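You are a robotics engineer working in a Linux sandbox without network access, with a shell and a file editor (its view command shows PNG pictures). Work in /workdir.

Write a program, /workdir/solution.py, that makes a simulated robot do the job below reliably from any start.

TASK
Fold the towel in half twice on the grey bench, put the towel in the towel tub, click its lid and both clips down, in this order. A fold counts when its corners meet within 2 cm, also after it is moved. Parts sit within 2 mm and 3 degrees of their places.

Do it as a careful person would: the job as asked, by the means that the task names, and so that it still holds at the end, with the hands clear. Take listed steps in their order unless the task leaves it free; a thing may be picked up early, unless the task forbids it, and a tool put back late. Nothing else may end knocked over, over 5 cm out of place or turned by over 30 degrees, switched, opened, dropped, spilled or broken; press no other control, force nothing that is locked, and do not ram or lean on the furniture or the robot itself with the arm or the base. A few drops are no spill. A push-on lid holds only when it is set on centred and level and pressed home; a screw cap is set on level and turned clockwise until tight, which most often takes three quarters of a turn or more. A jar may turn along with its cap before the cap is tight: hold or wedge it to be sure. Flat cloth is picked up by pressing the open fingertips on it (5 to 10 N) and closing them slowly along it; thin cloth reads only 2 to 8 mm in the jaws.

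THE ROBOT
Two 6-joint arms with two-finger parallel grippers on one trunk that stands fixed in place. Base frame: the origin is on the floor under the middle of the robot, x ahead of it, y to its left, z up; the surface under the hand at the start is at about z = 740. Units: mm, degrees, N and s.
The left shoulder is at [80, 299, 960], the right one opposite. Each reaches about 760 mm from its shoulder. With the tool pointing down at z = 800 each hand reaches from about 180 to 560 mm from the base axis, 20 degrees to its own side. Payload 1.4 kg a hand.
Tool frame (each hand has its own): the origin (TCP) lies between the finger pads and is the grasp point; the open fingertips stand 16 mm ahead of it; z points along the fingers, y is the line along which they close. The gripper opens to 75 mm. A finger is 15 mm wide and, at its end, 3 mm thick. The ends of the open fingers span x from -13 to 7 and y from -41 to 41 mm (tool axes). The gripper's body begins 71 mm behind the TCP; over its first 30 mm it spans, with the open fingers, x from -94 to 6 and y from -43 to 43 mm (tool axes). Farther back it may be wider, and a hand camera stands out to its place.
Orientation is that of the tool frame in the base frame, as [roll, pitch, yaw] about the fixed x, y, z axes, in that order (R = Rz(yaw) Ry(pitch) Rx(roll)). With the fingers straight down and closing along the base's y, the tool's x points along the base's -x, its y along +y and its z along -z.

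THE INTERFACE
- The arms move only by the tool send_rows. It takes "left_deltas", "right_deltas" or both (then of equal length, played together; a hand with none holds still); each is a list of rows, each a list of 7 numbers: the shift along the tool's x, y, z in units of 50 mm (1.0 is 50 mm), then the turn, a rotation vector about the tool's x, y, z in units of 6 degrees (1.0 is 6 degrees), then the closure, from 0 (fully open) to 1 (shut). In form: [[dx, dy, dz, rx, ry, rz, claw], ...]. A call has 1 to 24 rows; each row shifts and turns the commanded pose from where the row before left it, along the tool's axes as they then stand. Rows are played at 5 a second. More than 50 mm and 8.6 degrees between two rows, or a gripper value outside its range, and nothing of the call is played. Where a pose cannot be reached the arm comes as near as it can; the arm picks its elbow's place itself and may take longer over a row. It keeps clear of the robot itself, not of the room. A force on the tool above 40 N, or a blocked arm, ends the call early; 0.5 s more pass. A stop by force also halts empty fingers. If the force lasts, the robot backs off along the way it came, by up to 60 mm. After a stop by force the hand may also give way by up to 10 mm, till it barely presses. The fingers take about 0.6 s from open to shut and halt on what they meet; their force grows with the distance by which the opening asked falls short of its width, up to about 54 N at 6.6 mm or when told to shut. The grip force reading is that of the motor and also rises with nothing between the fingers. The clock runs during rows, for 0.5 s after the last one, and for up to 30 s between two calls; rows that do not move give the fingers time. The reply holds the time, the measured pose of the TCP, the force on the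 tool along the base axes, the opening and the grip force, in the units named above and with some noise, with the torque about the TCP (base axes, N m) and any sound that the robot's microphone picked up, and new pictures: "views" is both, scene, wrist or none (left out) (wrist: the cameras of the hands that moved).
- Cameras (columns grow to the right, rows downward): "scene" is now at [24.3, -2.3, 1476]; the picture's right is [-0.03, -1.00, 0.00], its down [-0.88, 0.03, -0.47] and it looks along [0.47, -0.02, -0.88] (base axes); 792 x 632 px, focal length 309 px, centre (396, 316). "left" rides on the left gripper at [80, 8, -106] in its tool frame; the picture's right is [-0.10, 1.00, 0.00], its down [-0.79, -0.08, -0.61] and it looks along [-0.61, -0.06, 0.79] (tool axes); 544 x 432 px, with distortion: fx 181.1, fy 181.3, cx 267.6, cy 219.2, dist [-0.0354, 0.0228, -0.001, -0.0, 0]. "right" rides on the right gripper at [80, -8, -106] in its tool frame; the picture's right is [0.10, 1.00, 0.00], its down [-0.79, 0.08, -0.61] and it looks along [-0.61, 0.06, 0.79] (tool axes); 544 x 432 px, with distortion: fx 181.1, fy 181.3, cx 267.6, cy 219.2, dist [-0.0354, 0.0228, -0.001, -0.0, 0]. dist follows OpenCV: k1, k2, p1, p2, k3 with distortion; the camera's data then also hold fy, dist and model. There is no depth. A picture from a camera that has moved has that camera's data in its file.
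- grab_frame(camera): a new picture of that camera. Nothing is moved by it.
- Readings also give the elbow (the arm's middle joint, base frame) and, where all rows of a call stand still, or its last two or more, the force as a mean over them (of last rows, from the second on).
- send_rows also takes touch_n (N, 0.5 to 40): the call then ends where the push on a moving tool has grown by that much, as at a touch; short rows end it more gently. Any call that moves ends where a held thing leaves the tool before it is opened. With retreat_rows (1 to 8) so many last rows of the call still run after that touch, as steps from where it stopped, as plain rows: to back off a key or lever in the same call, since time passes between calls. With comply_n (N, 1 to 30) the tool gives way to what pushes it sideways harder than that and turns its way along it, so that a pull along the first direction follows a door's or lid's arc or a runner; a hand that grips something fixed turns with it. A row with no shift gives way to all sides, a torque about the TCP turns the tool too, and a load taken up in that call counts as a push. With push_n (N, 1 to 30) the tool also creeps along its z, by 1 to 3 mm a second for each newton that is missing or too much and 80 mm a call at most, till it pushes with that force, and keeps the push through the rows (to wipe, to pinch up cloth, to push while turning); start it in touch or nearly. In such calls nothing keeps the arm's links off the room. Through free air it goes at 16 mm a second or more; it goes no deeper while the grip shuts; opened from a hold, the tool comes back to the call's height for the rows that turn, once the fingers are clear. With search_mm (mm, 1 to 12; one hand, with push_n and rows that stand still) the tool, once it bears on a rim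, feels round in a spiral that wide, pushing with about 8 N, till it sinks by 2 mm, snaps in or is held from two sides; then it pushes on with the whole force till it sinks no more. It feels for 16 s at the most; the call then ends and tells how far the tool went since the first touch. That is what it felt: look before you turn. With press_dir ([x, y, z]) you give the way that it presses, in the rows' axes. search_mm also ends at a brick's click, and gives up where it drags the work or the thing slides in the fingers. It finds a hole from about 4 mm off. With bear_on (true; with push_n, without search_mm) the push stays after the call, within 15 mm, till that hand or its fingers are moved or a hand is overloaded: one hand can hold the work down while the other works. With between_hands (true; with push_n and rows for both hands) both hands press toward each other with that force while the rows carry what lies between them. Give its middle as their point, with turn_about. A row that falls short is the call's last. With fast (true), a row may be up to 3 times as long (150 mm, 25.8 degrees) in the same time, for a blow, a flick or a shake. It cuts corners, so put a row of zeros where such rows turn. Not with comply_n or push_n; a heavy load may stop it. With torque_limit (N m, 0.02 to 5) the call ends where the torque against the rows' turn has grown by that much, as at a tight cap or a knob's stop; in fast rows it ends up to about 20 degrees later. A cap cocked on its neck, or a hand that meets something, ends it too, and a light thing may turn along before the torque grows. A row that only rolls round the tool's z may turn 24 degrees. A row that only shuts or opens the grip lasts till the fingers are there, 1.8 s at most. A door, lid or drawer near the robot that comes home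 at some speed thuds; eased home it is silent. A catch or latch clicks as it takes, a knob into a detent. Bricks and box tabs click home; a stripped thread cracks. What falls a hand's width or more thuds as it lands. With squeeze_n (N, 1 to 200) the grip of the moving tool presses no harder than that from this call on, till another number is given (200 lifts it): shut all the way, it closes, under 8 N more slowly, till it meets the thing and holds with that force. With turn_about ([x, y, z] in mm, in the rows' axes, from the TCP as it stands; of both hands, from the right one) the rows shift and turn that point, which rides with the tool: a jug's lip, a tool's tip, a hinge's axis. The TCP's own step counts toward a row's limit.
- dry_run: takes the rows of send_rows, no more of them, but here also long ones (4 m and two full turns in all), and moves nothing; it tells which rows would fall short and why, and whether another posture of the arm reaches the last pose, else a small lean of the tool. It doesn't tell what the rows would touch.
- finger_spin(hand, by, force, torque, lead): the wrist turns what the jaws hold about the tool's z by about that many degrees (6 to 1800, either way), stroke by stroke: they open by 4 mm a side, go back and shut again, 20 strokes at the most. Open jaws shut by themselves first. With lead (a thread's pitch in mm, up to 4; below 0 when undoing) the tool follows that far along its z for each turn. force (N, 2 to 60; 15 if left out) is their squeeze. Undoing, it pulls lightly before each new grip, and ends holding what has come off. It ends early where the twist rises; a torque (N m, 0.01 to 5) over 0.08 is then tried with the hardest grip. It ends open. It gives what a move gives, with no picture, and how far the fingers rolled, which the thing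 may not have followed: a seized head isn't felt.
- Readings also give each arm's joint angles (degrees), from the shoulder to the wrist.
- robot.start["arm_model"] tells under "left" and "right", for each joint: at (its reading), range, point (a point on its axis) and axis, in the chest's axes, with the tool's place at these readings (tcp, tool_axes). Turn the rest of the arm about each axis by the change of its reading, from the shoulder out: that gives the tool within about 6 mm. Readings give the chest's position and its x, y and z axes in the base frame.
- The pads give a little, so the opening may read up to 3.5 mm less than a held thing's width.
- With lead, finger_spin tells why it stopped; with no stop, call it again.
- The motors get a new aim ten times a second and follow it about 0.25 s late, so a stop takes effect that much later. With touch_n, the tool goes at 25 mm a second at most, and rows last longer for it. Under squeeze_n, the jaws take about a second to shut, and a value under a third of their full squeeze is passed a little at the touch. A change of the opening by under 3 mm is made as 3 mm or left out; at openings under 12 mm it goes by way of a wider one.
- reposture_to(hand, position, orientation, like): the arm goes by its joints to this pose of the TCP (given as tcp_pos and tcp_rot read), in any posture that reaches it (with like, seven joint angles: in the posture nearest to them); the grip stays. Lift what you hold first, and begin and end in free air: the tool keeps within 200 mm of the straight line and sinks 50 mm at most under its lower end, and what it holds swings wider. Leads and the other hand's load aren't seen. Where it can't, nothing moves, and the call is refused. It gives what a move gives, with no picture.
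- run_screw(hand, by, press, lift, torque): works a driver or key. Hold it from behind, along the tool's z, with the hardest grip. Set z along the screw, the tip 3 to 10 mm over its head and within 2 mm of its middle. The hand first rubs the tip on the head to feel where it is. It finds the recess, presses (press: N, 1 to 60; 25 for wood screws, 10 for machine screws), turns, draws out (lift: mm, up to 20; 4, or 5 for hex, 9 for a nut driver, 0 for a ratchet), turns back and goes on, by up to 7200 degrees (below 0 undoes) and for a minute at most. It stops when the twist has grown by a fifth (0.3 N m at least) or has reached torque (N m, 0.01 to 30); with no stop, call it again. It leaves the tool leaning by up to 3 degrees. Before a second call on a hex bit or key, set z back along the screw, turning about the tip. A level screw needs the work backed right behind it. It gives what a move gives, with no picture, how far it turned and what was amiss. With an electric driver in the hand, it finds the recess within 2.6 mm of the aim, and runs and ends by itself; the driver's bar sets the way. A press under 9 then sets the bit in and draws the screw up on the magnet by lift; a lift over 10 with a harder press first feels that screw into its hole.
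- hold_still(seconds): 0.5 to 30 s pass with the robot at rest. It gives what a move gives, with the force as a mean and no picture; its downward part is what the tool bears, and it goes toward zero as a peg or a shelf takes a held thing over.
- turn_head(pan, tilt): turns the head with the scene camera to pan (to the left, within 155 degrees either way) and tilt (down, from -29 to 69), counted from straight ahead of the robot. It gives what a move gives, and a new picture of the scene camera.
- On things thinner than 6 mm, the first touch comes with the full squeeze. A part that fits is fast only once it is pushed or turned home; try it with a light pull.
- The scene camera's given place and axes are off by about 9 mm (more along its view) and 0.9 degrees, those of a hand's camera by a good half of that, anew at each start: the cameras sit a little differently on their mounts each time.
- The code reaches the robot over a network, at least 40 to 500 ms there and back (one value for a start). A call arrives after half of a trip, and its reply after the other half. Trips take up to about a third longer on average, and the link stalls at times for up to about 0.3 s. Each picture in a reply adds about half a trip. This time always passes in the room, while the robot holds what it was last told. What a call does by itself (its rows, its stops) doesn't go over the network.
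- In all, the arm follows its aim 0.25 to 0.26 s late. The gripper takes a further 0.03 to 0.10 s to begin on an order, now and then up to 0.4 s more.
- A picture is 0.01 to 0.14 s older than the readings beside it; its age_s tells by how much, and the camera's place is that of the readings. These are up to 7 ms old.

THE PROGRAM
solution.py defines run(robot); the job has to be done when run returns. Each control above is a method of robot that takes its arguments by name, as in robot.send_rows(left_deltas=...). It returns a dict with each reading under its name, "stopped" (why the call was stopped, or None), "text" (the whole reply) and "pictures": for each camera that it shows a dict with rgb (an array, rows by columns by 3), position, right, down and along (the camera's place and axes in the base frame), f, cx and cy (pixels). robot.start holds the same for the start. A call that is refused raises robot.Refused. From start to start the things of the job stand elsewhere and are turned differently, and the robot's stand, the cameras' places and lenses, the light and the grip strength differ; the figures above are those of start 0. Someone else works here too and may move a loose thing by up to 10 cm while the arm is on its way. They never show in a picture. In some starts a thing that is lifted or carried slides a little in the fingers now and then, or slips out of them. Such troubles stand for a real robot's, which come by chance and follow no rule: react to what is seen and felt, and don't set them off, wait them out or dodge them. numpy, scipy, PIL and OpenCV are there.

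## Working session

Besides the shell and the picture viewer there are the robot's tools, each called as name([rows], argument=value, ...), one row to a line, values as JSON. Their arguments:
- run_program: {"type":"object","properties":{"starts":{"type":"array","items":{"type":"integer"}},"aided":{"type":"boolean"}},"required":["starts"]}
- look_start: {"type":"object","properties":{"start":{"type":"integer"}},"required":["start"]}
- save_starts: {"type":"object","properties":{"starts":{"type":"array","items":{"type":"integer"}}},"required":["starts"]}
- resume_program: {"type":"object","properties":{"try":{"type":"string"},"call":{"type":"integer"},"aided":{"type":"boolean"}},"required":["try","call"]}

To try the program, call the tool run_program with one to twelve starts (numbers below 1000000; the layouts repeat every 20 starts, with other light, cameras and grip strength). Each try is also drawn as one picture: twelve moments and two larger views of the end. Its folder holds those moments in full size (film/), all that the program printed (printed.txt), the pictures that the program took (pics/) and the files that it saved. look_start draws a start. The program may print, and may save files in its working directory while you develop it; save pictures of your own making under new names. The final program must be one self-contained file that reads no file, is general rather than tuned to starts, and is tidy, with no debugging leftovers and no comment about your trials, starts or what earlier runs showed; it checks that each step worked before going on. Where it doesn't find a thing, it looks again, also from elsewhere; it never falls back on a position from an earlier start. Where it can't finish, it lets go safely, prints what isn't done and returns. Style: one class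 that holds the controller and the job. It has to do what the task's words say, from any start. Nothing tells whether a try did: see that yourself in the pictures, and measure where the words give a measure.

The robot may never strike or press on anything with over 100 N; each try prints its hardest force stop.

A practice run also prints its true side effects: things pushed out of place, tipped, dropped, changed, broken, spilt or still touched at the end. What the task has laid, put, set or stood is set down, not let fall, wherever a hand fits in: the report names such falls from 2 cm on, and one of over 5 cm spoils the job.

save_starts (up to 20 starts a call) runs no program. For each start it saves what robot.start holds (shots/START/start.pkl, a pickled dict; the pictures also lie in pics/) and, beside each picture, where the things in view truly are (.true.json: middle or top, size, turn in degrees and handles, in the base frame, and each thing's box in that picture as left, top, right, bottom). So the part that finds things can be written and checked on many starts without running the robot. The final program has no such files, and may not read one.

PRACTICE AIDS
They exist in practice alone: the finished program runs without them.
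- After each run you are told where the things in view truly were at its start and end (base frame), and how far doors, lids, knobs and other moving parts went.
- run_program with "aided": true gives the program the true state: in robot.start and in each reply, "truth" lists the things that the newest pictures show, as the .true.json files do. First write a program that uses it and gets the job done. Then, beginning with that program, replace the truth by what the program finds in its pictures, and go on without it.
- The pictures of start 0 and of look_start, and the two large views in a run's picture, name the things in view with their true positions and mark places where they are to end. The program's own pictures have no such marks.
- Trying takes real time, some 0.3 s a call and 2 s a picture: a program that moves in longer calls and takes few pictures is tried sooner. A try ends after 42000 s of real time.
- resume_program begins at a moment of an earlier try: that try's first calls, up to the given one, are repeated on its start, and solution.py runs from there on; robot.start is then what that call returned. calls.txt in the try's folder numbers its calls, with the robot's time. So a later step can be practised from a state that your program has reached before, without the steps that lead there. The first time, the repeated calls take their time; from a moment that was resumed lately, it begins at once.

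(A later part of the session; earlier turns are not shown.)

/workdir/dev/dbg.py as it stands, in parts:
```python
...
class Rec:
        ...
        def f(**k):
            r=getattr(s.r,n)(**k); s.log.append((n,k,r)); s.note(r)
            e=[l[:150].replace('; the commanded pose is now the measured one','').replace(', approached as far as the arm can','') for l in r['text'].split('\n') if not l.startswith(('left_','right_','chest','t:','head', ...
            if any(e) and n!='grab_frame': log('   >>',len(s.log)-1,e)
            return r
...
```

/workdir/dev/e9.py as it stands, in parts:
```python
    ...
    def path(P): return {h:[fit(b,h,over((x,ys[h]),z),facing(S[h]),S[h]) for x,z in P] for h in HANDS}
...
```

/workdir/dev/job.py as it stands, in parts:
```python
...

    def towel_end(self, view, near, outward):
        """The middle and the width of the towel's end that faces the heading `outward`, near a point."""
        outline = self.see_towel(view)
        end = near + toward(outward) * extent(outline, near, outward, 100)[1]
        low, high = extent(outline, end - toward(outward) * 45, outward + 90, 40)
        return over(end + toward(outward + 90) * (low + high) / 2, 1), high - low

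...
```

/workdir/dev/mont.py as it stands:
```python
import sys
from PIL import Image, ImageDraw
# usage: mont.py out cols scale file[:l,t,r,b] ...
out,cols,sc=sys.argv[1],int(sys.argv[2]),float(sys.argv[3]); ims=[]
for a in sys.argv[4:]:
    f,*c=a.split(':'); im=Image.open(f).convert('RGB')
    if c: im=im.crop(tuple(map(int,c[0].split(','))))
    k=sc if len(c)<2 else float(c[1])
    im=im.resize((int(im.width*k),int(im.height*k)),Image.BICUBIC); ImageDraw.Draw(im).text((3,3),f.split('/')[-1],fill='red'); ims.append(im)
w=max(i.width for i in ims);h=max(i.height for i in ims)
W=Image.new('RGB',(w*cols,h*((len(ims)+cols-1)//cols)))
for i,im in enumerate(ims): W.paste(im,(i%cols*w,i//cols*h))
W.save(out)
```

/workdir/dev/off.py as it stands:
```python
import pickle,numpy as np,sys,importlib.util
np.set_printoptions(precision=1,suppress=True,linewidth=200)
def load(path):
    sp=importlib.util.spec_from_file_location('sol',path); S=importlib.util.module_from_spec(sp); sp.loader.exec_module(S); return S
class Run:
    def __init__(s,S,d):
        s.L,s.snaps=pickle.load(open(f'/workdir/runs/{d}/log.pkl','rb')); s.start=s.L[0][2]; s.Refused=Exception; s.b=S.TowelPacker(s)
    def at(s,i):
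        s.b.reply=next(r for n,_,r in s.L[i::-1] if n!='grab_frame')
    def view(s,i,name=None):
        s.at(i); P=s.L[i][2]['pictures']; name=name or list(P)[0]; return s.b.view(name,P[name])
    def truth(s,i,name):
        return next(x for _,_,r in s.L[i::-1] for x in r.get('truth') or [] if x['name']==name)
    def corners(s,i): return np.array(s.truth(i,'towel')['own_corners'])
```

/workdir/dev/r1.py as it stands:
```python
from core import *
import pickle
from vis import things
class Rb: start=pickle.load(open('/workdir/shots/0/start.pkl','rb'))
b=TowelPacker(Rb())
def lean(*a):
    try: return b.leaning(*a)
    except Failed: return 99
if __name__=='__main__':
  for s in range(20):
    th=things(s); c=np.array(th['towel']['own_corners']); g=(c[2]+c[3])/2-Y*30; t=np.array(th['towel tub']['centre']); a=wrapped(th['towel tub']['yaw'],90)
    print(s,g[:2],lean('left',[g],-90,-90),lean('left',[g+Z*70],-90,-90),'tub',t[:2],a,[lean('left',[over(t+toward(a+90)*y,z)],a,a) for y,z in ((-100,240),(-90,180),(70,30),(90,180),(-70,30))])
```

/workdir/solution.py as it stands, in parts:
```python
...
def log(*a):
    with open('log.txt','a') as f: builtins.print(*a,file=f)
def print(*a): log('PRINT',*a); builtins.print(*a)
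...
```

```bash
cd /workdir; P=runs/013_start1/pics; python3 dev/mont.py pics/z.png 3 1 $P/074_right.png $P/087_right.png $P/090_right.png $P/092_right.png $P/094_right.png $P/103_right.png $P/105_right.png $P/108_right.png $P/117_right.png $P/119_right.png $P/122_right.png $P/124_scene.png:310,240,510,400:2.7
```

```text
(no output)
```

View /workdir/pics/z.png

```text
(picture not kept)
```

```bash
cd /workdir/dev; cat > /tmp/c.py <<'E'
import sys; sys.path.insert(0,'/workdir/dev')
from off import *
import re
d=sys.argv[1]
S=load(f'/workdir/runs/{d}/solution.py'); R=Run(S,d)
for l in open(f'/workdir/runs/{d}/log.txt'):
    m=re.match(r'#(\d+) t\d+ r\d+ (\w+) (.*?)\|',l)
    if m and m[2] in sys.argv[2:]:
        i=int(m[1]); print(i,m[2],m[3], ' '.join(str(np.round(c-[0,0,740]).astype(int)) for c in R.corners(i)))
    if 'find_bench' in l or 'see_packet (' in l: print(l.strip())
E
for s in 1 0 2 12 7; do echo == $s; python3 /tmp/c.py 013_start$s fold_strip take_packet lay_packet | tail -15; done
```

```text
== 1
find_bench_end ((423 -300 740) 0.75)
find_bench_end ((430 -301 740) 0.50)
find_bench_end ((468 -301 740) 0.50)
find_bench_end ((501 -301 740) 0.25)
59 fold_strip  r(409 15.4 52) e3 o56.1  [ 330 -324   -2] [ 335 -320   -7] [342  31   1] [334  34   2]
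66 fold_strip  r(407 -176 100) e6 o4.0  [ 327 -304    6] [ 333 -305    1] [ 341 -159   99] [ 342 -151  106]
69 fold_strip  r(405 -267 8.2) e3 o4.0  [ 327 -303    6] [ 333 -304    1] [ 344 -244   11] [ 335 -254   16]
71 fold_strip  r(404 -330 64) e6 o36.0  [ 326 -322  -21] [ 333 -314  -28] [ 335 -329    1] [ 331 -326  -28]
see_packet ((332 486) (-28.9 139))(154 168)
81 take_packet  r(393 -338 0.62) e2 o75.0  [ 326 -322  -21] [ 333 -314  -28] [ 335 -329    1] [ 331 -326  -28]
83 take_packet  r(396 -307 5.4) e5 o6.5  [ 340 -319  -25] [ 346 -306  -25] [ 343 -339   12] [ 354 -336  -16]
85 take_packet  r(392 -211 224) e6 o5.0  [ 331 -232  209] [ 338 -224  198] [ 337 -200  257] [ 347 -242  234]
93 lay_packet  r(374 23.5 226) e4 o5.0  [318  -2 209] [325   7 198] [323  22 258] [335 -13 233]
95 lay_packet  r(387 -63 21.4) e15 o5.0  [334 -97   7] [332 -74   5] [342 -95  40] [ 352 -105   22]
97 lay_packet  r(379 -88 93) e7 o29.8  [ 329 -117    7] [324 -60   5] [ 330 -107   11] [ 330 -120   11]
== 0
find_bench_end ((420 -301 740) 0.50)
22 fold_strip  r(406 6.1 52) e2 o55.8  [ 327 -320  -24] [ 335 -316  -26] [338  25   1] [334  21   2]
28 fold_strip  r(406 -194 110) e1 o6.2  [ 326 -321   -2] [ 331 -320   -7] [ 343 -167  107] [ 339 -167  113]
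31 fold_strip  r(405 -285 12.3) e2 o5.9  [ 326 -321    0] [ 331 -320   -4] [ 339 -262   12] [ 333 -266   21]
33 fold_strip  r(403 -341 67) e4 o36.0  [ 326 -324  -10] [ 331 -321  -14] [ 333 -324    6] [ 330 -326   -6]
see_packet ((331 484) (-26.7 150))(153 177)
43 take_packet  r(391 -335 2.2) e2 o75.0  [ 326 -324  -10] [ 331 -321  -14] [ 333 -324    6] [ 330 -326   -6]
45 take_packet  r(394 -303 8.2) e7 o4.7  [ 338 -335    8] [ 348 -325  -11] [ 338 -319   34] [ 337 -331   21]
47 take_packet  r(392 -207 233) e6 o4.3  [ 330 -213  259] [ 341 -232  235] [ 338 -186  259] [ 333 -197  264]
55 lay_packet  r(372 -0.24 237) e3 o4.3  [314 -14 261] [326 -30 236] [319  13 263] [315   1 266]
58 lay_packet  r(381 -101 18.0) e8 o4.3  [ 328 -132   38] [ 340 -136   19] [329 -92  52] [ 323 -111   49]
60 lay_packet  r(376 -118 97) e4 o30.4  [ 323 -146   12] [ 333 -144    5] [ 324 -136   20] [ 323 -142   19]
== 2
find_bench_end ((375 -396 740) 1.2)
22 fold_strip  r(399 -85 52) e1 o56.0  [ 324 -420  -24] [ 329 -417  -26] [328 -74   1] [322 -79   1]
28 fold_strip  r(403 -291 111) e1 o4.1  [ 323 -423   -3] [ 326 -420   -6] [ 342 -268  108] [ 336 -267  111]
31 fold_strip  r(407 -384 15.6) e5 o4.1  [ 323 -425   -2] [ 327 -422   -5] [ 340 -366   16] [ 334 -367   23]
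33 fold_strip  r(405 -439 68) e3 o36.0  [ 322 -425   -6] [ 325 -421   -9] [ 333 -425    7] [ 327 -429   -3]
see_packet ((330 480) (-28.3 152))(150 180)
43 take_packet  r(390 -433 3.1) e2 o74.5  [ 322 -425   -6] [ 325 -421   -9] [ 333 -425    7] [ 327 -429   -3]
45 take_packet  r(390 -397 8.0) e7 o4.6  [ 330 -429    7] [ 334 -426    0] [ 337 -421   23] [ 334 -430   16]
47 take_packet  r(388 -305 236) e2 o4.6  [ 329 -326  258] [ 336 -334  251] [ 339 -292  259] [ 332 -307  264]
55 lay_packet  r(368 -52 238) e1 o4.6  [311 -75 256] [319 -82 250] [319 -42 258] [313 -57 263]
58 lay_packet  r(372 -154 14.6) e2 o4.6  [ 313 -186   30] [ 317 -188   20] [ 320 -159   42] [ 317 -183   37]
60 lay_packet  r(371 -170 96) e4 o30.4  [ 308 -193   11] [ 311 -190    5] [ 316 -190   12] [ 312 -194   11]
== 12
find_bench_end ((367 -309 740) -0.75)
22 fold_strip  r(411 0.54 55) e4 o56.2  [ 348 -323  -26] [ 354 -320  -27] [340  22   1] [336  17   2]
28 fold_strip  r(407 -212 111) e3 o6.2  [ 348 -325   -9] [ 351 -321  -12] [ 354 -173  112] [ 350 -174  118]
31 fold_strip  r(415 -302 11.3) e3 o6.0  [ 348 -326   -4] [ 351 -323   -7] [ 362 -270   13] [ 358 -274   23]
33 fold_strip  r(412 -354 67) e3 o36.0  [ 347 -325  -13] [ 350 -322  -16] [ 361 -330    0] [ 360 -330  -12]
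see_packet ((336 493) (-32 143))(157 176)
43 take_packet  r(396 -345 0.74) e1 o74.9  [ 347 -325  -13] [ 350 -322  -16] [ 361 -330    0] [ 360 -330  -12]
45 take_packet  r(399 -314 4.7) e4 o4.3  [ 365 -338   -5] [ 382 -315  -23] [ 364 -326   36] [ 371 -339   12]
47 take_packet  r(397 -219 230) e3 o4.3  [ 340 -224  249] [ 388 -242  200] [ 354 -196  266] [ 351 -210  263]
55 lay_packet  r(382 -10.7 235) e3 o4.3  [321 -27 255] [368 -41 208] [333   5 273] [330 -11 270]
57 lay_packet  r(387 -106 17.5) e8 o4.3  [ 333 -134   29] [ 359 -136    5] [ 338 -104   56] [ 341 -126   46]
59 lay_packet  r(380 -123 97) e3 o30.2  [ 326 -144   11] [ 327 -142    7] [ 336 -143   12] [ 336 -145   10]
== 7
find_bench_end ((429 -355 740) -0.50)
find_bench_end ((448 -356 740) -0.75)
36 fold_strip  r(414 -35 54) e4 o56.1  [ 321 -372   -4] [ 327 -371   -8] [336 -16   1] [330 -17   1]
42 fold_strip  r(406 -226 101) e3 o4.2  [ 317 -348    4] [ 328 -357    1] [ 335 -202  110] [ 333 -200  115]
45 fold_strip  r(402 -310 12.5) e2 o4.2  [ 316 -348    4] [ 327 -356    1] [ 330 -291   23] [ 326 -295   27]
47 fold_strip  r(397 -378 67) e5 o36.0  [ 316 -373    0] [ 326 -370  -23] [ 322 -361    9] [ 322 -377    4]
see_packet ((326 480) (-30 155))(154 185)
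57 take_packet  r(383 -390 3.6) e3 o75.0  [ 316 -373    0] [ 326 -370  -23] [ 322 -361    9] [ 322 -377    4]
59 take_packet  r(386 -361 4.9) e4 o3.6  [ 329 -383   17] [ 348 -380   -8] [ 330 -366   27] [ 329 -382   23]
61 take_packet  r(385 -264 242) e4 o3.6  [ 326 -258  268] [ 345 -281  254] [ 326 -248  259] [ 326 -252  271]
69 lay_packet  r(439 -131 245) e4 o3.6  [ 429 -174  270] [ 451 -155  258] [ 416 -177  259] [ 420 -176  272]
72 lay_packet  r(339 -124 18.8) e12 o3.6  [ 325 -171   46] [ 345 -151   38] [ 295 -163   24] [ 316 -172   47]
74 lay_packet  r(315 -130 97) e3 o29.7  [ 284 -181    7] [ 283 -163   10] [ 286 -178    5] [ 275 -177    6]
```

```bash
cd /workdir/dev; grep -n "def " a[0-9]*.py b[0-9].py e[0-9].py r1.py | grep -v "def run\|variant" | cut -c1-110 | head -90; ls ../runs | cut -d_ -f1 | uniq -c | tr '\n' ' '
```

```text
a1.py:5:def back(p,u,v,z):
a2.py:2:def rep(c,r,h,pos,yaw,tag):
a4.py:4:def toolcam(r,h):
a4.py:21:def px(u,v): return (u+300)/2.5-.5,(v+450)/2.5-.5
a4.py:28:def pts(M,op):
a4.py:30:def normals(uv):
a4.py:32:def mv(c,x):
a4.py:34:def edges(c,uv,n,reach):
a4.py:41:def coarse(c,M):
a4.py:49:def res1(g,E,x,M): return np.concatenate([((proj(mv(c,x),pts(M,c['op']))-e)*n).sum(-1)[ok]/.3 for c,(
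a4.py:50:def meas(g,x,M,reach):
a6.py:12:    def err(): l=b.state[b.slots['lid']]; return np.r_[l[:2]-pos[:2],wrapped(l[5]-yaw,180)],(b.sight_
a6.py:21:        def tip(): c=b.camera(v); R=c['R']@b.mounts[h][1].T; return c['p']-R@b.mounts[h][0],R
a7.py:5:def top(c,x0,x1,y0,y1,z=741.5,k=1):
b2.py:4:def side(b,v,h):
b3.py:4:def edge(b,view,near):
e2.py:6:    def tw(tag): 
e3.py:1:def park(b):
e3.py:3:def cloth(b,sid):
e3.py:11:        def at(x,z,tilt): R=ori(0,tilt,0); return {h:(tip([x,g[h][1],740+z],R),R) for h in H}
e3.py:25:def lidjob(b,sid):
e5.py:2:def survey(b):
e5.py:7:def pinch(b,g,R,op,force=7):
e5.py:13:def main(b):
e5.py:17:    def spots():
e5.py:29:    def at(x,z,t):
e5.py:35:    def path(P): Q=[at(*p) for p in P]; return {h:[q[h] for q in Q] for h in HANDS}
e5.py:49:    def at(y,z): return dict(p=over((m[0],y),z),force=O)
e6.py:1:def main(b):
e7.py:2:def survey(b):
e7.py:7:def pinch(b,g,R,op,force=7,rate=8,again=0):
e7.py:21:def fit(b,h,p,R,way):
e7.py:26:def main(b):
e7.py:42:    def at(x,y,z,t):
e7.py:44:    def path(P): Q=[at(*p) for p in P]; return {h:[q[h] for q in Q] for h in Q[0]}
e7.py:59:    def at(x,y,z): return {h:fit(b,h,over((x,y),z)+g[h]-m,R[h],-90 if h=='left' else 0) for h in g}
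e8.py:2:def st(b,tag):
e8.py:5:def main(b):
e9.py:2:def survey(b):
e9.py:7:def pinch(b,g,R,op,force=7,rate=8):
e9.py:16:def fit(b,h,p,R,way,Q=np.eye(3)):
e9.py:21:def fold1(b,v,overhang):
e9.py:36:    def path(P): return {h:[fit(b,h,over((x,ys[h]),z),facing(S[h]),S[h]) for x,z in P] for h in HANDS
e9.py:43:def R_at(b,x,y,z,roll=0,least=0): return fit(b,'right',over((x,y),z),facing(0,least),0,turned(X*roll)
e9.py:44:def face(b,x):
e9.py:49:def main(b):
e9.py:61:        def arc(A): return [R_at(b,xa+(xb-xa)*t/180,ym+s*rad*np.cos(np.radians(t)),11+.8*rad*np.sin(n
e9.py:91:    def at(s,z): return fit(b,h,over(p+d*s,z),R0,tw)
r1.py:6:def lean(*a):
      1 002       1 003       3 004       8 005       4 006       6 008       1 009      12 010       8 011      12 012       8 013 
```

```bash
cd /workdir; P=runs/013_start; python3 dev/mont.py pics/z.png 4 1.3 $(for s in 0 2 12 7; do python3 - <<E
import glob,re
fs=sorted(glob.glob('$P$s/pics/*.png'))
# right pictures after the last pre-grip left pictures
r=[f for f in fs if f.endswith('right.png')]
print(' '.join(f+':120,50,420,290' for f in (r[-6],r[-5],r[-4],r[-2])))
E
done)
```

```text
(no output)
```

View /workdir/pics/z.png

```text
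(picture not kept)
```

```bash
cd /workdir/dev; cat e6.py e8.py | cut -c1-220; sed -n 40,110p e9.py | cut -c1-220
```

```text
def main(b):
    for yl,tl,yr,tr in ((-90,30,90,30),(-90,35,90,35),(-90,35,90,20),(-90,35,-90,35),(-90,30,-90,30),(-90,35,-90,20),(-90,20,-90,35)):
        b.move(45,8,left=dict(p=np.array([400,120,900.]),R=facing(yl,tl,-90),opening=60),right=dict(p=np.array([400,-300,900.]),R=facing(0,0,90),opening=60))
        b.move(45,8,left=dict(p=np.array([400,0,900.])),right=dict(p=np.array([400,-220,900.]),R=facing(yr,tr,90),opening=60))
        R=b.sent['right'][1]
        print(yl,tl,yr,tr,b.robot.r.dry_run(right_deltas=[[*(R.T@Y*10/50).tolist(),0,0,0,.2]]*20)['text'][:300])
        if tl==30: b.pic('scene','left','right')
O=np.zeros(3)
def st(b,tag):
    T=b.robot.truth; t,l,a,c=[T[k] for k in('towel tub','blue tub lid','left tub clip','right tub clip')]
    print('ST',b.n(),tag,'tub',t['centre'][:2],t['yaw'],t['tilt'],'lid-tub',(np.array(a['pivot'])+c['pivot'])/2-[*t['centre'][:2],799],wrapped(l['yaw']-t['yaw'],180),l['tilt'],'clips',a['now'],c['now'],'op',b.reply['left
def main(b):
    sid=which(b)
    miss,wig,N,op,roll={0:((0,0,0),0,15,58,30),1:((4,0,0),6,15,58,30),3:((0,-4,0),6,20,58,30),5:((0,0,0),6,10,58,30),7:((0,0,0),0,15,48,38),9:((-5,5,0),8,15,70,25),12:((0,0,3),6,10,48,38),15:((0,0,0),6,20,48,38)}[sid]
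    V=[b.view(h,b.robot.start['pictures'][h]) for h in HANDS]
    b.park(*HANDS); v=b.view('scene'); print(b.find_lid(v),b.find_tub(v)); b.trace_towel(v)
    for w in V: b.refine(w,('lid','towel'),(40,25,15,8,4,2))
    tp,tR=b.tub_pose(); seat=over(tp,SEAT); ty=wrapped(heading(tR[:,0]),90); cross=abs(tR[0,0])>.7
    tilt=b.leaning('left',[seat+Z*(HANDLE_GRIP+30)],ty,ty,20); print('tilt',tilt,cross)
    b.move(45,8,hold=2,left=[dict(p=np.array([330,400,960.]),R=facing(20,10,20)),dict(p=over(tp-toward(ty)*40,150),R=facing(ty,tilt+5,ty))])
    print('tubview',b.refine(b.view('left'),('lid','tub'),(14,8,4,2)))
    if cross:
        R=facing(ty,20,ty); q=tp-toward(ty)*110
        b.move(20,left=[dict(p=over(q+toward(ty)*25,90),R=R),dict(p=over(q+toward(ty)*25,44))]); b.move(6,left=[dict(p=over(q-toward(ty)*8,44)),dict(p=over(q+toward(ty)*8,48))]); st(b,'pulled')
        b.move(30,hold=2,left=[dict(p=over(q,100)),dict(p=over(tp-toward(ty)*50,150),R=facing(ty,tilt+5,ty))])
        b.suppose('tub',b.state[b.slots['tub']]-[*toward(ty)[:2]*14,0],(10,5,3)); print('tubview',b.refine(b.view('left'),('lid','tub'),(14,8,4,2)))
        tp,tR=b.tub_pose(); seat=over(tp,SEAT); ty=wrapped(heading(tR[:,0]),90); tilt=b.leaning('left',[seat+Z*(HANDLE_GRIP+30)],ty,ty,20)
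    print('est',tp,heading(tR[:,0]),b.lid_pose()[0],b.robot.truth['blue tub lid']['centre'])
    p,R=b.handle_grip(*b.lid_pose(),-90*cross,tilt)
    b.move(45,8,hold=2,left=dict(p=p+Z*110,R=R)); print('lidview',b.refine(b.view('left'),('lid','tub'),(14,8,4,2)))
    p,R=b.handle_grip(*b.lid_pose(),-90*cross,tilt); home=b.lid_pose(); tp,tR=b.tub_pose(); seat=over(tp,SEAT)
    b.move(20,hold=1,left=[dict(p=p+Z*35,R=R,opening=45 if cross else 75),dict(p=p+Z*10),dict(p=p)]); st(b,'down'); b.move(left=dict(opening=0)); st(b,'shut')
    tip,Rh=b.pose('left'); grip=(Rh.T@(home[0]-tip),Rh.T@home[1])
    b.move(15,hold=1,left=dict(p=p+Z*95)); print(b.see_held_lid(grip,'left'),b.state[b.slots['lid']]); st(b,'lift')
    lidR=turned(Z*(ty-heading(R[:,2])))@home[1]
    b.move(20,6,hold=2,left=[b.carry_lid(seat+Z*45,lidR),b.carry_lid(seat+Z*25,lidR)])
    for z in (17,15):
        print(b.see_held_lid(grip,'left','scene'),b.lid_pose()[0]-seat,turn_of(b.lid_pose()[1]@lidR.T)); st(b,'over')
        b.move(8,hold=1,left=b.carry_lid(seat+Z*z,lidR))
    st(b,'over'); s2=seat+[*miss[:2],0]; R2=turned(Z*miss[2])@lidR
    b.move(4,left=[b.carry_lid(s2+Z*15,R2),b.carry_lid(s2,R2),dict(force=-Z*2)]); st(b,'set')
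    if wig:
        for k in range(2):
            b.move(left=[b.carry_lid(s2+toward(a)*wig*(k+1),R2) for a in range(0,400,40)]+[b.carry_lid(s2,R2)]); st(b,'wiggle')
    for F in (8,16,25):
        b.move(left=dict(force=-Z*F)); st(b,F)
        if b.heard: break
    b.move(left=dict(force=-Z*1)); print(b.see_held_lid(grip,'left','scene'),b.lid_pose()[0]-seat,turn_of(b.lid_pose()[1]@lidR.T)); st(b,'pressed')
    wp,wR=seat,lidR
    if cross: wp,wR=over(home[0]+X*60,SEAT),home[1]
    while not all(b.clip_path(wp,wR,s,op,roll) for s in (1,-1)): wp=wp-X*10
    print('work',wp-seat)
    if np.linalg.norm(wp-seat)>1:
        b.move(12,5,hold=1,left=[b.carry_lid(seat+(wp-seat)*.4,lidR),b.carry_lid(wp,wR)]); st(b,'pulled'); b.see_held_lid(grip,'left')
    p=b.aim['left']['p']; b.move(left=[dict(force=O),dict(opening=75),{},{},dict(p=p+Z*110-X*10)],hold=1)
    x=b.state[b.slots['lid']]; b.suppose('lid',(*x[:2],SEAT,0,0,x[5]),(8,8,.1,.05,.05,4)); print(b.refine(b.view('left'),('lid',),(14,8,4,2)))
    for side in (1,-1):
        P=b.clip_path(*b.lid_pose(),side,op,roll)
        if not P: print('no path'); continue
        b.move(30,8,left=[{**P[0],'p':P[0]['p']+Z*20},P[0]]); b.pic('left'); b.move(6,left=P[1:]); st(b,'swept'); b.move(left=dict(force=-Z*N)); st(b,'bear'); b.pic('left','scene')
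        for d in (8,14,20):
            b.move(left=[dict(opening=op-d,p=P[-1]['p']+Z*.5*(k%2)) for k in range(3)]); st(b,'squeeze')
        b.pic('left')
        b.move(left=[dict(opening=op+10),{},dict(force=O),P[0],dict(p=P[0]['p']+Z*20)]); st(b,'off')
    b.park('left'); b.pic('scene'); st(b,'end')
    b.move(14,**path([(x0+15,L+3),(x0+65,L-22),(e-10,10),(e,8)]))
    P=path([(e+30,14),(e+30,60)])
    b.move(15,**{h:[dict(opening=30),{}]+P[h] for h in HANDS}); b.tw('fold1'); b.pic(*HANDS)
def R_at(b,x,y,z,roll=0,least=0): return fit(b,'right',over((x,y),z),facing(0,least),0,turned(X*roll))
def face(b,x):
    ye=b.ye; R=turned(X*65)@facing(0,30)
    b.move(35,8,right=[dict(p=over((x,ye-70),60),R=R,opening=75),dict(p=over((x,ye-45),-8))]); b.pic('right')
    b.move(10,hold=1,right=[dict(p=over((x,ye+4),-8)),dict(p=over((x,ye+4),8),opening=50)]); b.pic('right')
    b.move(hold=1,right=[dict(p=over((x,ye+1),6),opening=30),dict(p=over((x,ye-2),5),opening=15),dict(p=over((x,ye-4),4),opening=0)]); b.tw('face'); b.pic('right')
def main(b):
    sid=which(b)
    k2,p2,roll,k3,p3={0:('A',45,0,'face',55),1:('A',45,35,'corner',25),20:('A',32,0,'corner',31),21:('A',32,35,'face',35),16:('F',74,0,'corner',25),36:('F',74,20,'corner',31),12:('F',74,0,'edge',50),4:('F',55,10,'corner'
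        32:('M',62,0,'corner',28),24:('M',75,0,'edge',50),6:('SF',74,0,'face',70),26:('SA',45,0,'corner',28)}[sid]
    fold1(b,survey(b),30 if 'F' in k2 or k3=='face' else -5)
    b.move(45,8,left=dict(p=np.array([300,230,900.]),R=facing(-45,15,-45),opening=75),right=dict(p=np.array([380,-230,850.]),R=facing(20,10,20)))
    c=b.corners()+b.off; yl=c[2:,1].mean(); yr=yl-357; ym=(yl+yr)/2; xl=c[2:,0].mean(); xr=c[:2,0].mean(); r='right'
    if k2 in('A','SA'):
        op=p2+10; g=R_at(b,xl+72,yl-p2+op/2,1); b.move(35,8,right={**g,'p':g['p']+Z*50,'opening':op}); b.pic(r); pinch(b,{r:g['p']},{r:g['R']},op); rad=179-p2
    if 'F' in k2: face(b,xr+p2); rad=179-25
    if k2 in('A','F'):
        s=1 if k2=='A' else -1; xa,xb=(xl+72,xr+72) if s>0 else (xr+p2,xl+p2); r0=0 if s>0 else 55
        def arc(A): return [R_at(b,xa+(xb-xa)*t/180,ym+s*rad*np.cos(np.radians(t)),11+.8*rad*np.sin(np.radians(t)),r0*(1-t/180)**2-roll*t/180*-s,20 if s<0 else 0) for t in A]
        b.move(18,right=[dict(force=O)]+arc([15,40,65,90])); b.tw('up'); b.pic(r)
        b.move(15,right=arc([115,140,160])); b.tw('over'); b.pic(r)
        b.move(10,right=arc([180])); b.tw('down'); b.pic(r); p=b.aim[r]['p']
        b.move(right=dict(opening=36)); b.tw('open'); b.pic(r)
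        b.move(12,right=[dict(p=p-Y*s*(179-rad+15)+Z*5),dict(p=p-Y*s*(179-rad+15)+Z*70)]); side=-s
    elif k2=='M':
        g=R_at(b,(xl+xr)/2+68,ym,2); x=g['p'][0]; b.move(35,8,right={**g,'p':g['p']+Z*50,'opening':p2}); pinch(b,{r:g['p']},{r:g['R']},p2,9); L=179-p2/2; y0=yl
        b.move(20,hold=1,right=[dict(force=O),R_at(b,x,ym,100),R_at(b,x,ym+30,L+40),R_at(b,x,y0,L+40)]); b.tw('hang'); b.pic(r)
        e=y0-80-L+20
        b.move(14,right=[R_at(b,x,y0-15,L+20),R_at(b,x,y0-80,L-20),R_at(b,x,e+10,12),R_at(b,x,e,10)]); b.tw('down'); b.pic(r)
        b.move(15,right=[dict(opening=30),{},R_at(b,x,e-35,20),R_at(b,x,e-35,70)]); side=1
    else:
        s=1 if k2=='SA' else -1; x=b.aim[r]['p'][0]; y0=yl if s>0 else b.ye+10; L=179+rad
        b.move(25,hold=1,right=[dict(force=O),R_at(b,x,ym+s*130,80,0 if s>0 else 25,20),R_at(b,x,ym,220,0,20),R_at(b,x,ym,L+20,0,20),R_at(b,x,y0,L+20,0,20)]); b.tw('hang'); b.pic(r,'scene')
        b.move(15,right=[R_at(b,x,y0-s*15,L+3,0,20),R_at(b,x,y0-s*65,L-22,0,20),R_at(b,x,y0-s*225,L-190,0,20)]); b.tw('turn'); b.pic(r)
        c=b.corners()+b.off; F=c[:2].mean(0) if s>0 else c[2:].mean(0); y=F[1]-s*(179-rad); x=F[0]+72
        b.move(15,right=[R_at(b,x,y-s*60,85,0,20),R_at(b,x,y-s*8,30,0 if s>0 else 30,20),R_at(b,x,y,11,0 if s>0 else 30,20)]); b.tw('down'); b.pic(r); p=b.aim[r]['p']
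        b.move(12,right=[dict(opening=36),{},dict(p=p+Y*s*(179-rad+15)+Z*5),dict(p=p+Y*s*(179-rad+15)+Z*70)]); side=s; k3='edge' if k3=='face' else k3
    b.tw('fold2'); b.pic(r)
    D=(b.corners()+b.off).mean(0); h=r
    if k3=='corner':
        way=-45*side; h='left' if side>0 else r; op=min(75,2*p3+14); g=fit(b,h,over(D+toward(way)*p3,0),facing(way,10,way),way); L=232-p3; R0=facing(way,10,way); tw=way
        b.move(40,8,**{r:dict(p=np.array([330,-330,900.]),R=facing(0)),h:{**g,'p':g['p']+Z*70,'opening':op}}); b.pic(h); pinch(b,{h:g['p']},{h:g['R']},op,6)
    else:
        way=-90*side; R0=facing(0,10); tw=0
        if k3=='face': face(b,D[0]+p3); L=155; R0=facing(0,30)
        else:
            g=R_at(b,D[0]+p3,D[1]-side*(42-29),1); b.move(35,8,right={**g,'p':g['p']+Z*50,'opening':58}); b.pic(r); pinch(b,{r:g['p']},{r:g['R']},58); L=140
    p=b.aim[h]['p']; d=toward(way); sh=40 if k3=='face' else 0
    def at(s,z): return fit(b,h,over(p+d*s,z),R0,tw)
    b.move(18,**{h:[dict(force=O),at(25,80)]}); b.tw('half'); b.pic(h)
    b.move(20,hold=2,**{h:[at(L*.6,L),at(L+sh,L+50)]}); b.tw('hang'); b.pic(h,'scene')
    b.move(14,**{h:[at(L+sh-10,L+25),at(L+sh-70,L-15),at(sh-25,15),at(sh-30,5)]}); b.tw('laid'); b.pic(h)
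    b.move(12,**{h:[dict(opening=20),dict(opening=40),dict(opening=60),{},at(sh-50,20),at(sh-50,80)]}); b.tw('moved'); b.pic(h,'scene')
```

```bash
cd /workdir/runs; for s in 0 2 7 12 15 17 18; do echo == $s; awk '/first_fold/{exit} /towel_end|pinch  /{print}' 013_start$s/log.txt | sed 's/c0(.*top/top/; s/    towel_end//; s/ 741)/)/; s/t[0-9]* r[0-9]* pinch//' | tr '\n' ' ' | sed 's/#/\n#/g' ; echo; done
```

```text
== 0
 (left ((391 74) 292))  (right ((390 -282) 277))  (left ((411 70) 299))  (right ((420 -286) 294)) 
#11   l(412 40 1.3) e1 o39.4 r(419 -243 2.2) e3 o40.0 |  
#12   l(410 40 1.7) e1 o1.9 r(421 -244 2.4) e3 o1.9 | d 262 264 358 357 x444 top 763  (left ((408 69) 265))  (right ((422 -285) 262)) 
== 2
 (left ((340 -22.1) 290))  (right ((345 -378) 276))  (left ((358 -25.6) 296))  (right ((375 -381) 295)) 
#11   l(360 -56 -1.1) e2 o40.0 r(374 -340 2.0) e1 o40.0 |  
#12   l(358 -56 -0.77) e3 o2.0 r(373 -340 2.1) e1 o2.0 | d 261 260 358 359 x446 top 756  (left ((355 -24.0) 260))  (right ((375 -380) 261)) 
== 7
 (left ((404 21.0) 293))  (right ((397 -336) 277))  (left ((423 15.8) 300))  (right ((429 -342) 295)) 
#11   l(424 -15.5 2.4) e2 o39.0 r(429 -301 2.3) e2 o39.9 |  
#12   l(422 -13.5 2.5) e2 o2.1 r(429 -302 2.4) e1 o2.1 | d 263 247 357 359 x441 top 757  (left ((414 21.9) 256))  (left ((419 15.6) 285))  (right ((424 -340) 294))  (left ((448 19.5) 295))  (right ((449 -336) 297)) 
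#25   l(447 -11.9 2.1) e2 o39.9 r(450 -297 2.7) e3 o39.9 | d 295 291 354 355 x460 top 746 
#26   l(448 -10.1 2.1) e1 o1.8 r(448 -297 2.7) e2 o2.1 | d 262 260 357 358 x442 top 756  (left ((448 23.0) 262))  (right ((448 -334) 264)) 
== 12
 (left ((375 69) 294))  (right ((337 -287) 278))  (left ((390 63) 301))  (right ((367 -301) 297)) 
#11   l(389 33 2.5) e2 o38.9 r(372 -260 1.4) e2 o40.1 |  
#12   l(386 34 2.6) e3 o2.2 r(372 -260 1.2) e2 o2.2 | d 263 261 358 357 x445 top 765  (left ((387 63) 266))  (right ((369 -300) 260)) 
== 15
 (left ((532 16.8) 293))  (right ((522 -340) 279))  (left ((508 3.9) 298))  (right ((489 -345) 296)) 
#11   l(507 -25.2 4.2) e3 o39.9 r(493 -302 2.1) e3 o39.5 |  
#12   l(508 -26.4 3.8) e3 o1.8 r(494 -304 2.4) e2 o1.8 | d 237 262 357 354 x444 top 759  (left ((512 5.5) 258))  (right ((481 -349) 242))  (left ((520 2.9) 295))  (right ((489 -350) 275))  (left ((488 -2.2) 296))  (right ((458 -353) 294)) 
#26   l(486 -31 4.1) e3 o39.9 r(462 -311 2.4) e3 o39.5 | d 292 291 356 347 x461 top 748 
#27   l(486 -32 4.2) e3 o2.1 r(463 -311 2.6) e3 o2.1 | d 238 263 357 354 x443 top 759  (left ((491 -1.2) 259))  (right ((451 -357) 242))  (left ((499 -2.9) 295))  (right ((454 -355) 280))  (left ((465 -6.9) 296))  (right ((417 -356) 292)) 
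#41   l(462 -37 4.1) e3 o39.9 r(425 -315 2.6) e3 o39.9 |  
#42   l(462 -37 3.9) e2 o2.1 r(425 -316 2.5) e3 o2.1 | d 261 260 358 354 x447 top 759  (left ((468 -3.5) 264))  (right ((419 -359) 265)) 
== 17
 (left ((447 4.9) 291))  (right ((400 -350) 280))  (left ((463 0.14) 299))  (right ((430 -364) 297)) 
#11   l(462 -29.9 2.1) e2 o38.9 r(435 -323 1.5) e2 o40.0 | d 297 295 354 358 x464 top 746 
#12   l(457 -27.2 2.1) e4 o2.0 r(433 -323 1.7) e1 o2.0 | d 263 257 357 358 x445 top 762  (left ((461 1.4) 261))  (right ((429 -361) 261)) 
== 18
 (left ((481 175) 294))  (right ((451 -182) 279))  (left ((462 166) 300))  (right ((422 -183) 294)) 
#11   l(461 135 2.3) e2 o40.1 r(428 -142 2.3) e2 o39.8 |  
#12   l(461 136 1.8) e3 o1.9 r(428 -142 2.4) e2 o1.9 | d 263 259 358 354 x446 top 761  (left ((467 166) 263))  (right ((422 -185) 264)) 
```

```bash
cd /workdir; P=runs/013_start1/pics; python3 dev/mont.py pics/z.png 3 1 $P/011_left.png $P/016_left.png $P/024_left.png $P/029_left.png $P/061_left.png $P/067_left.png
```

```text
(no output)
```

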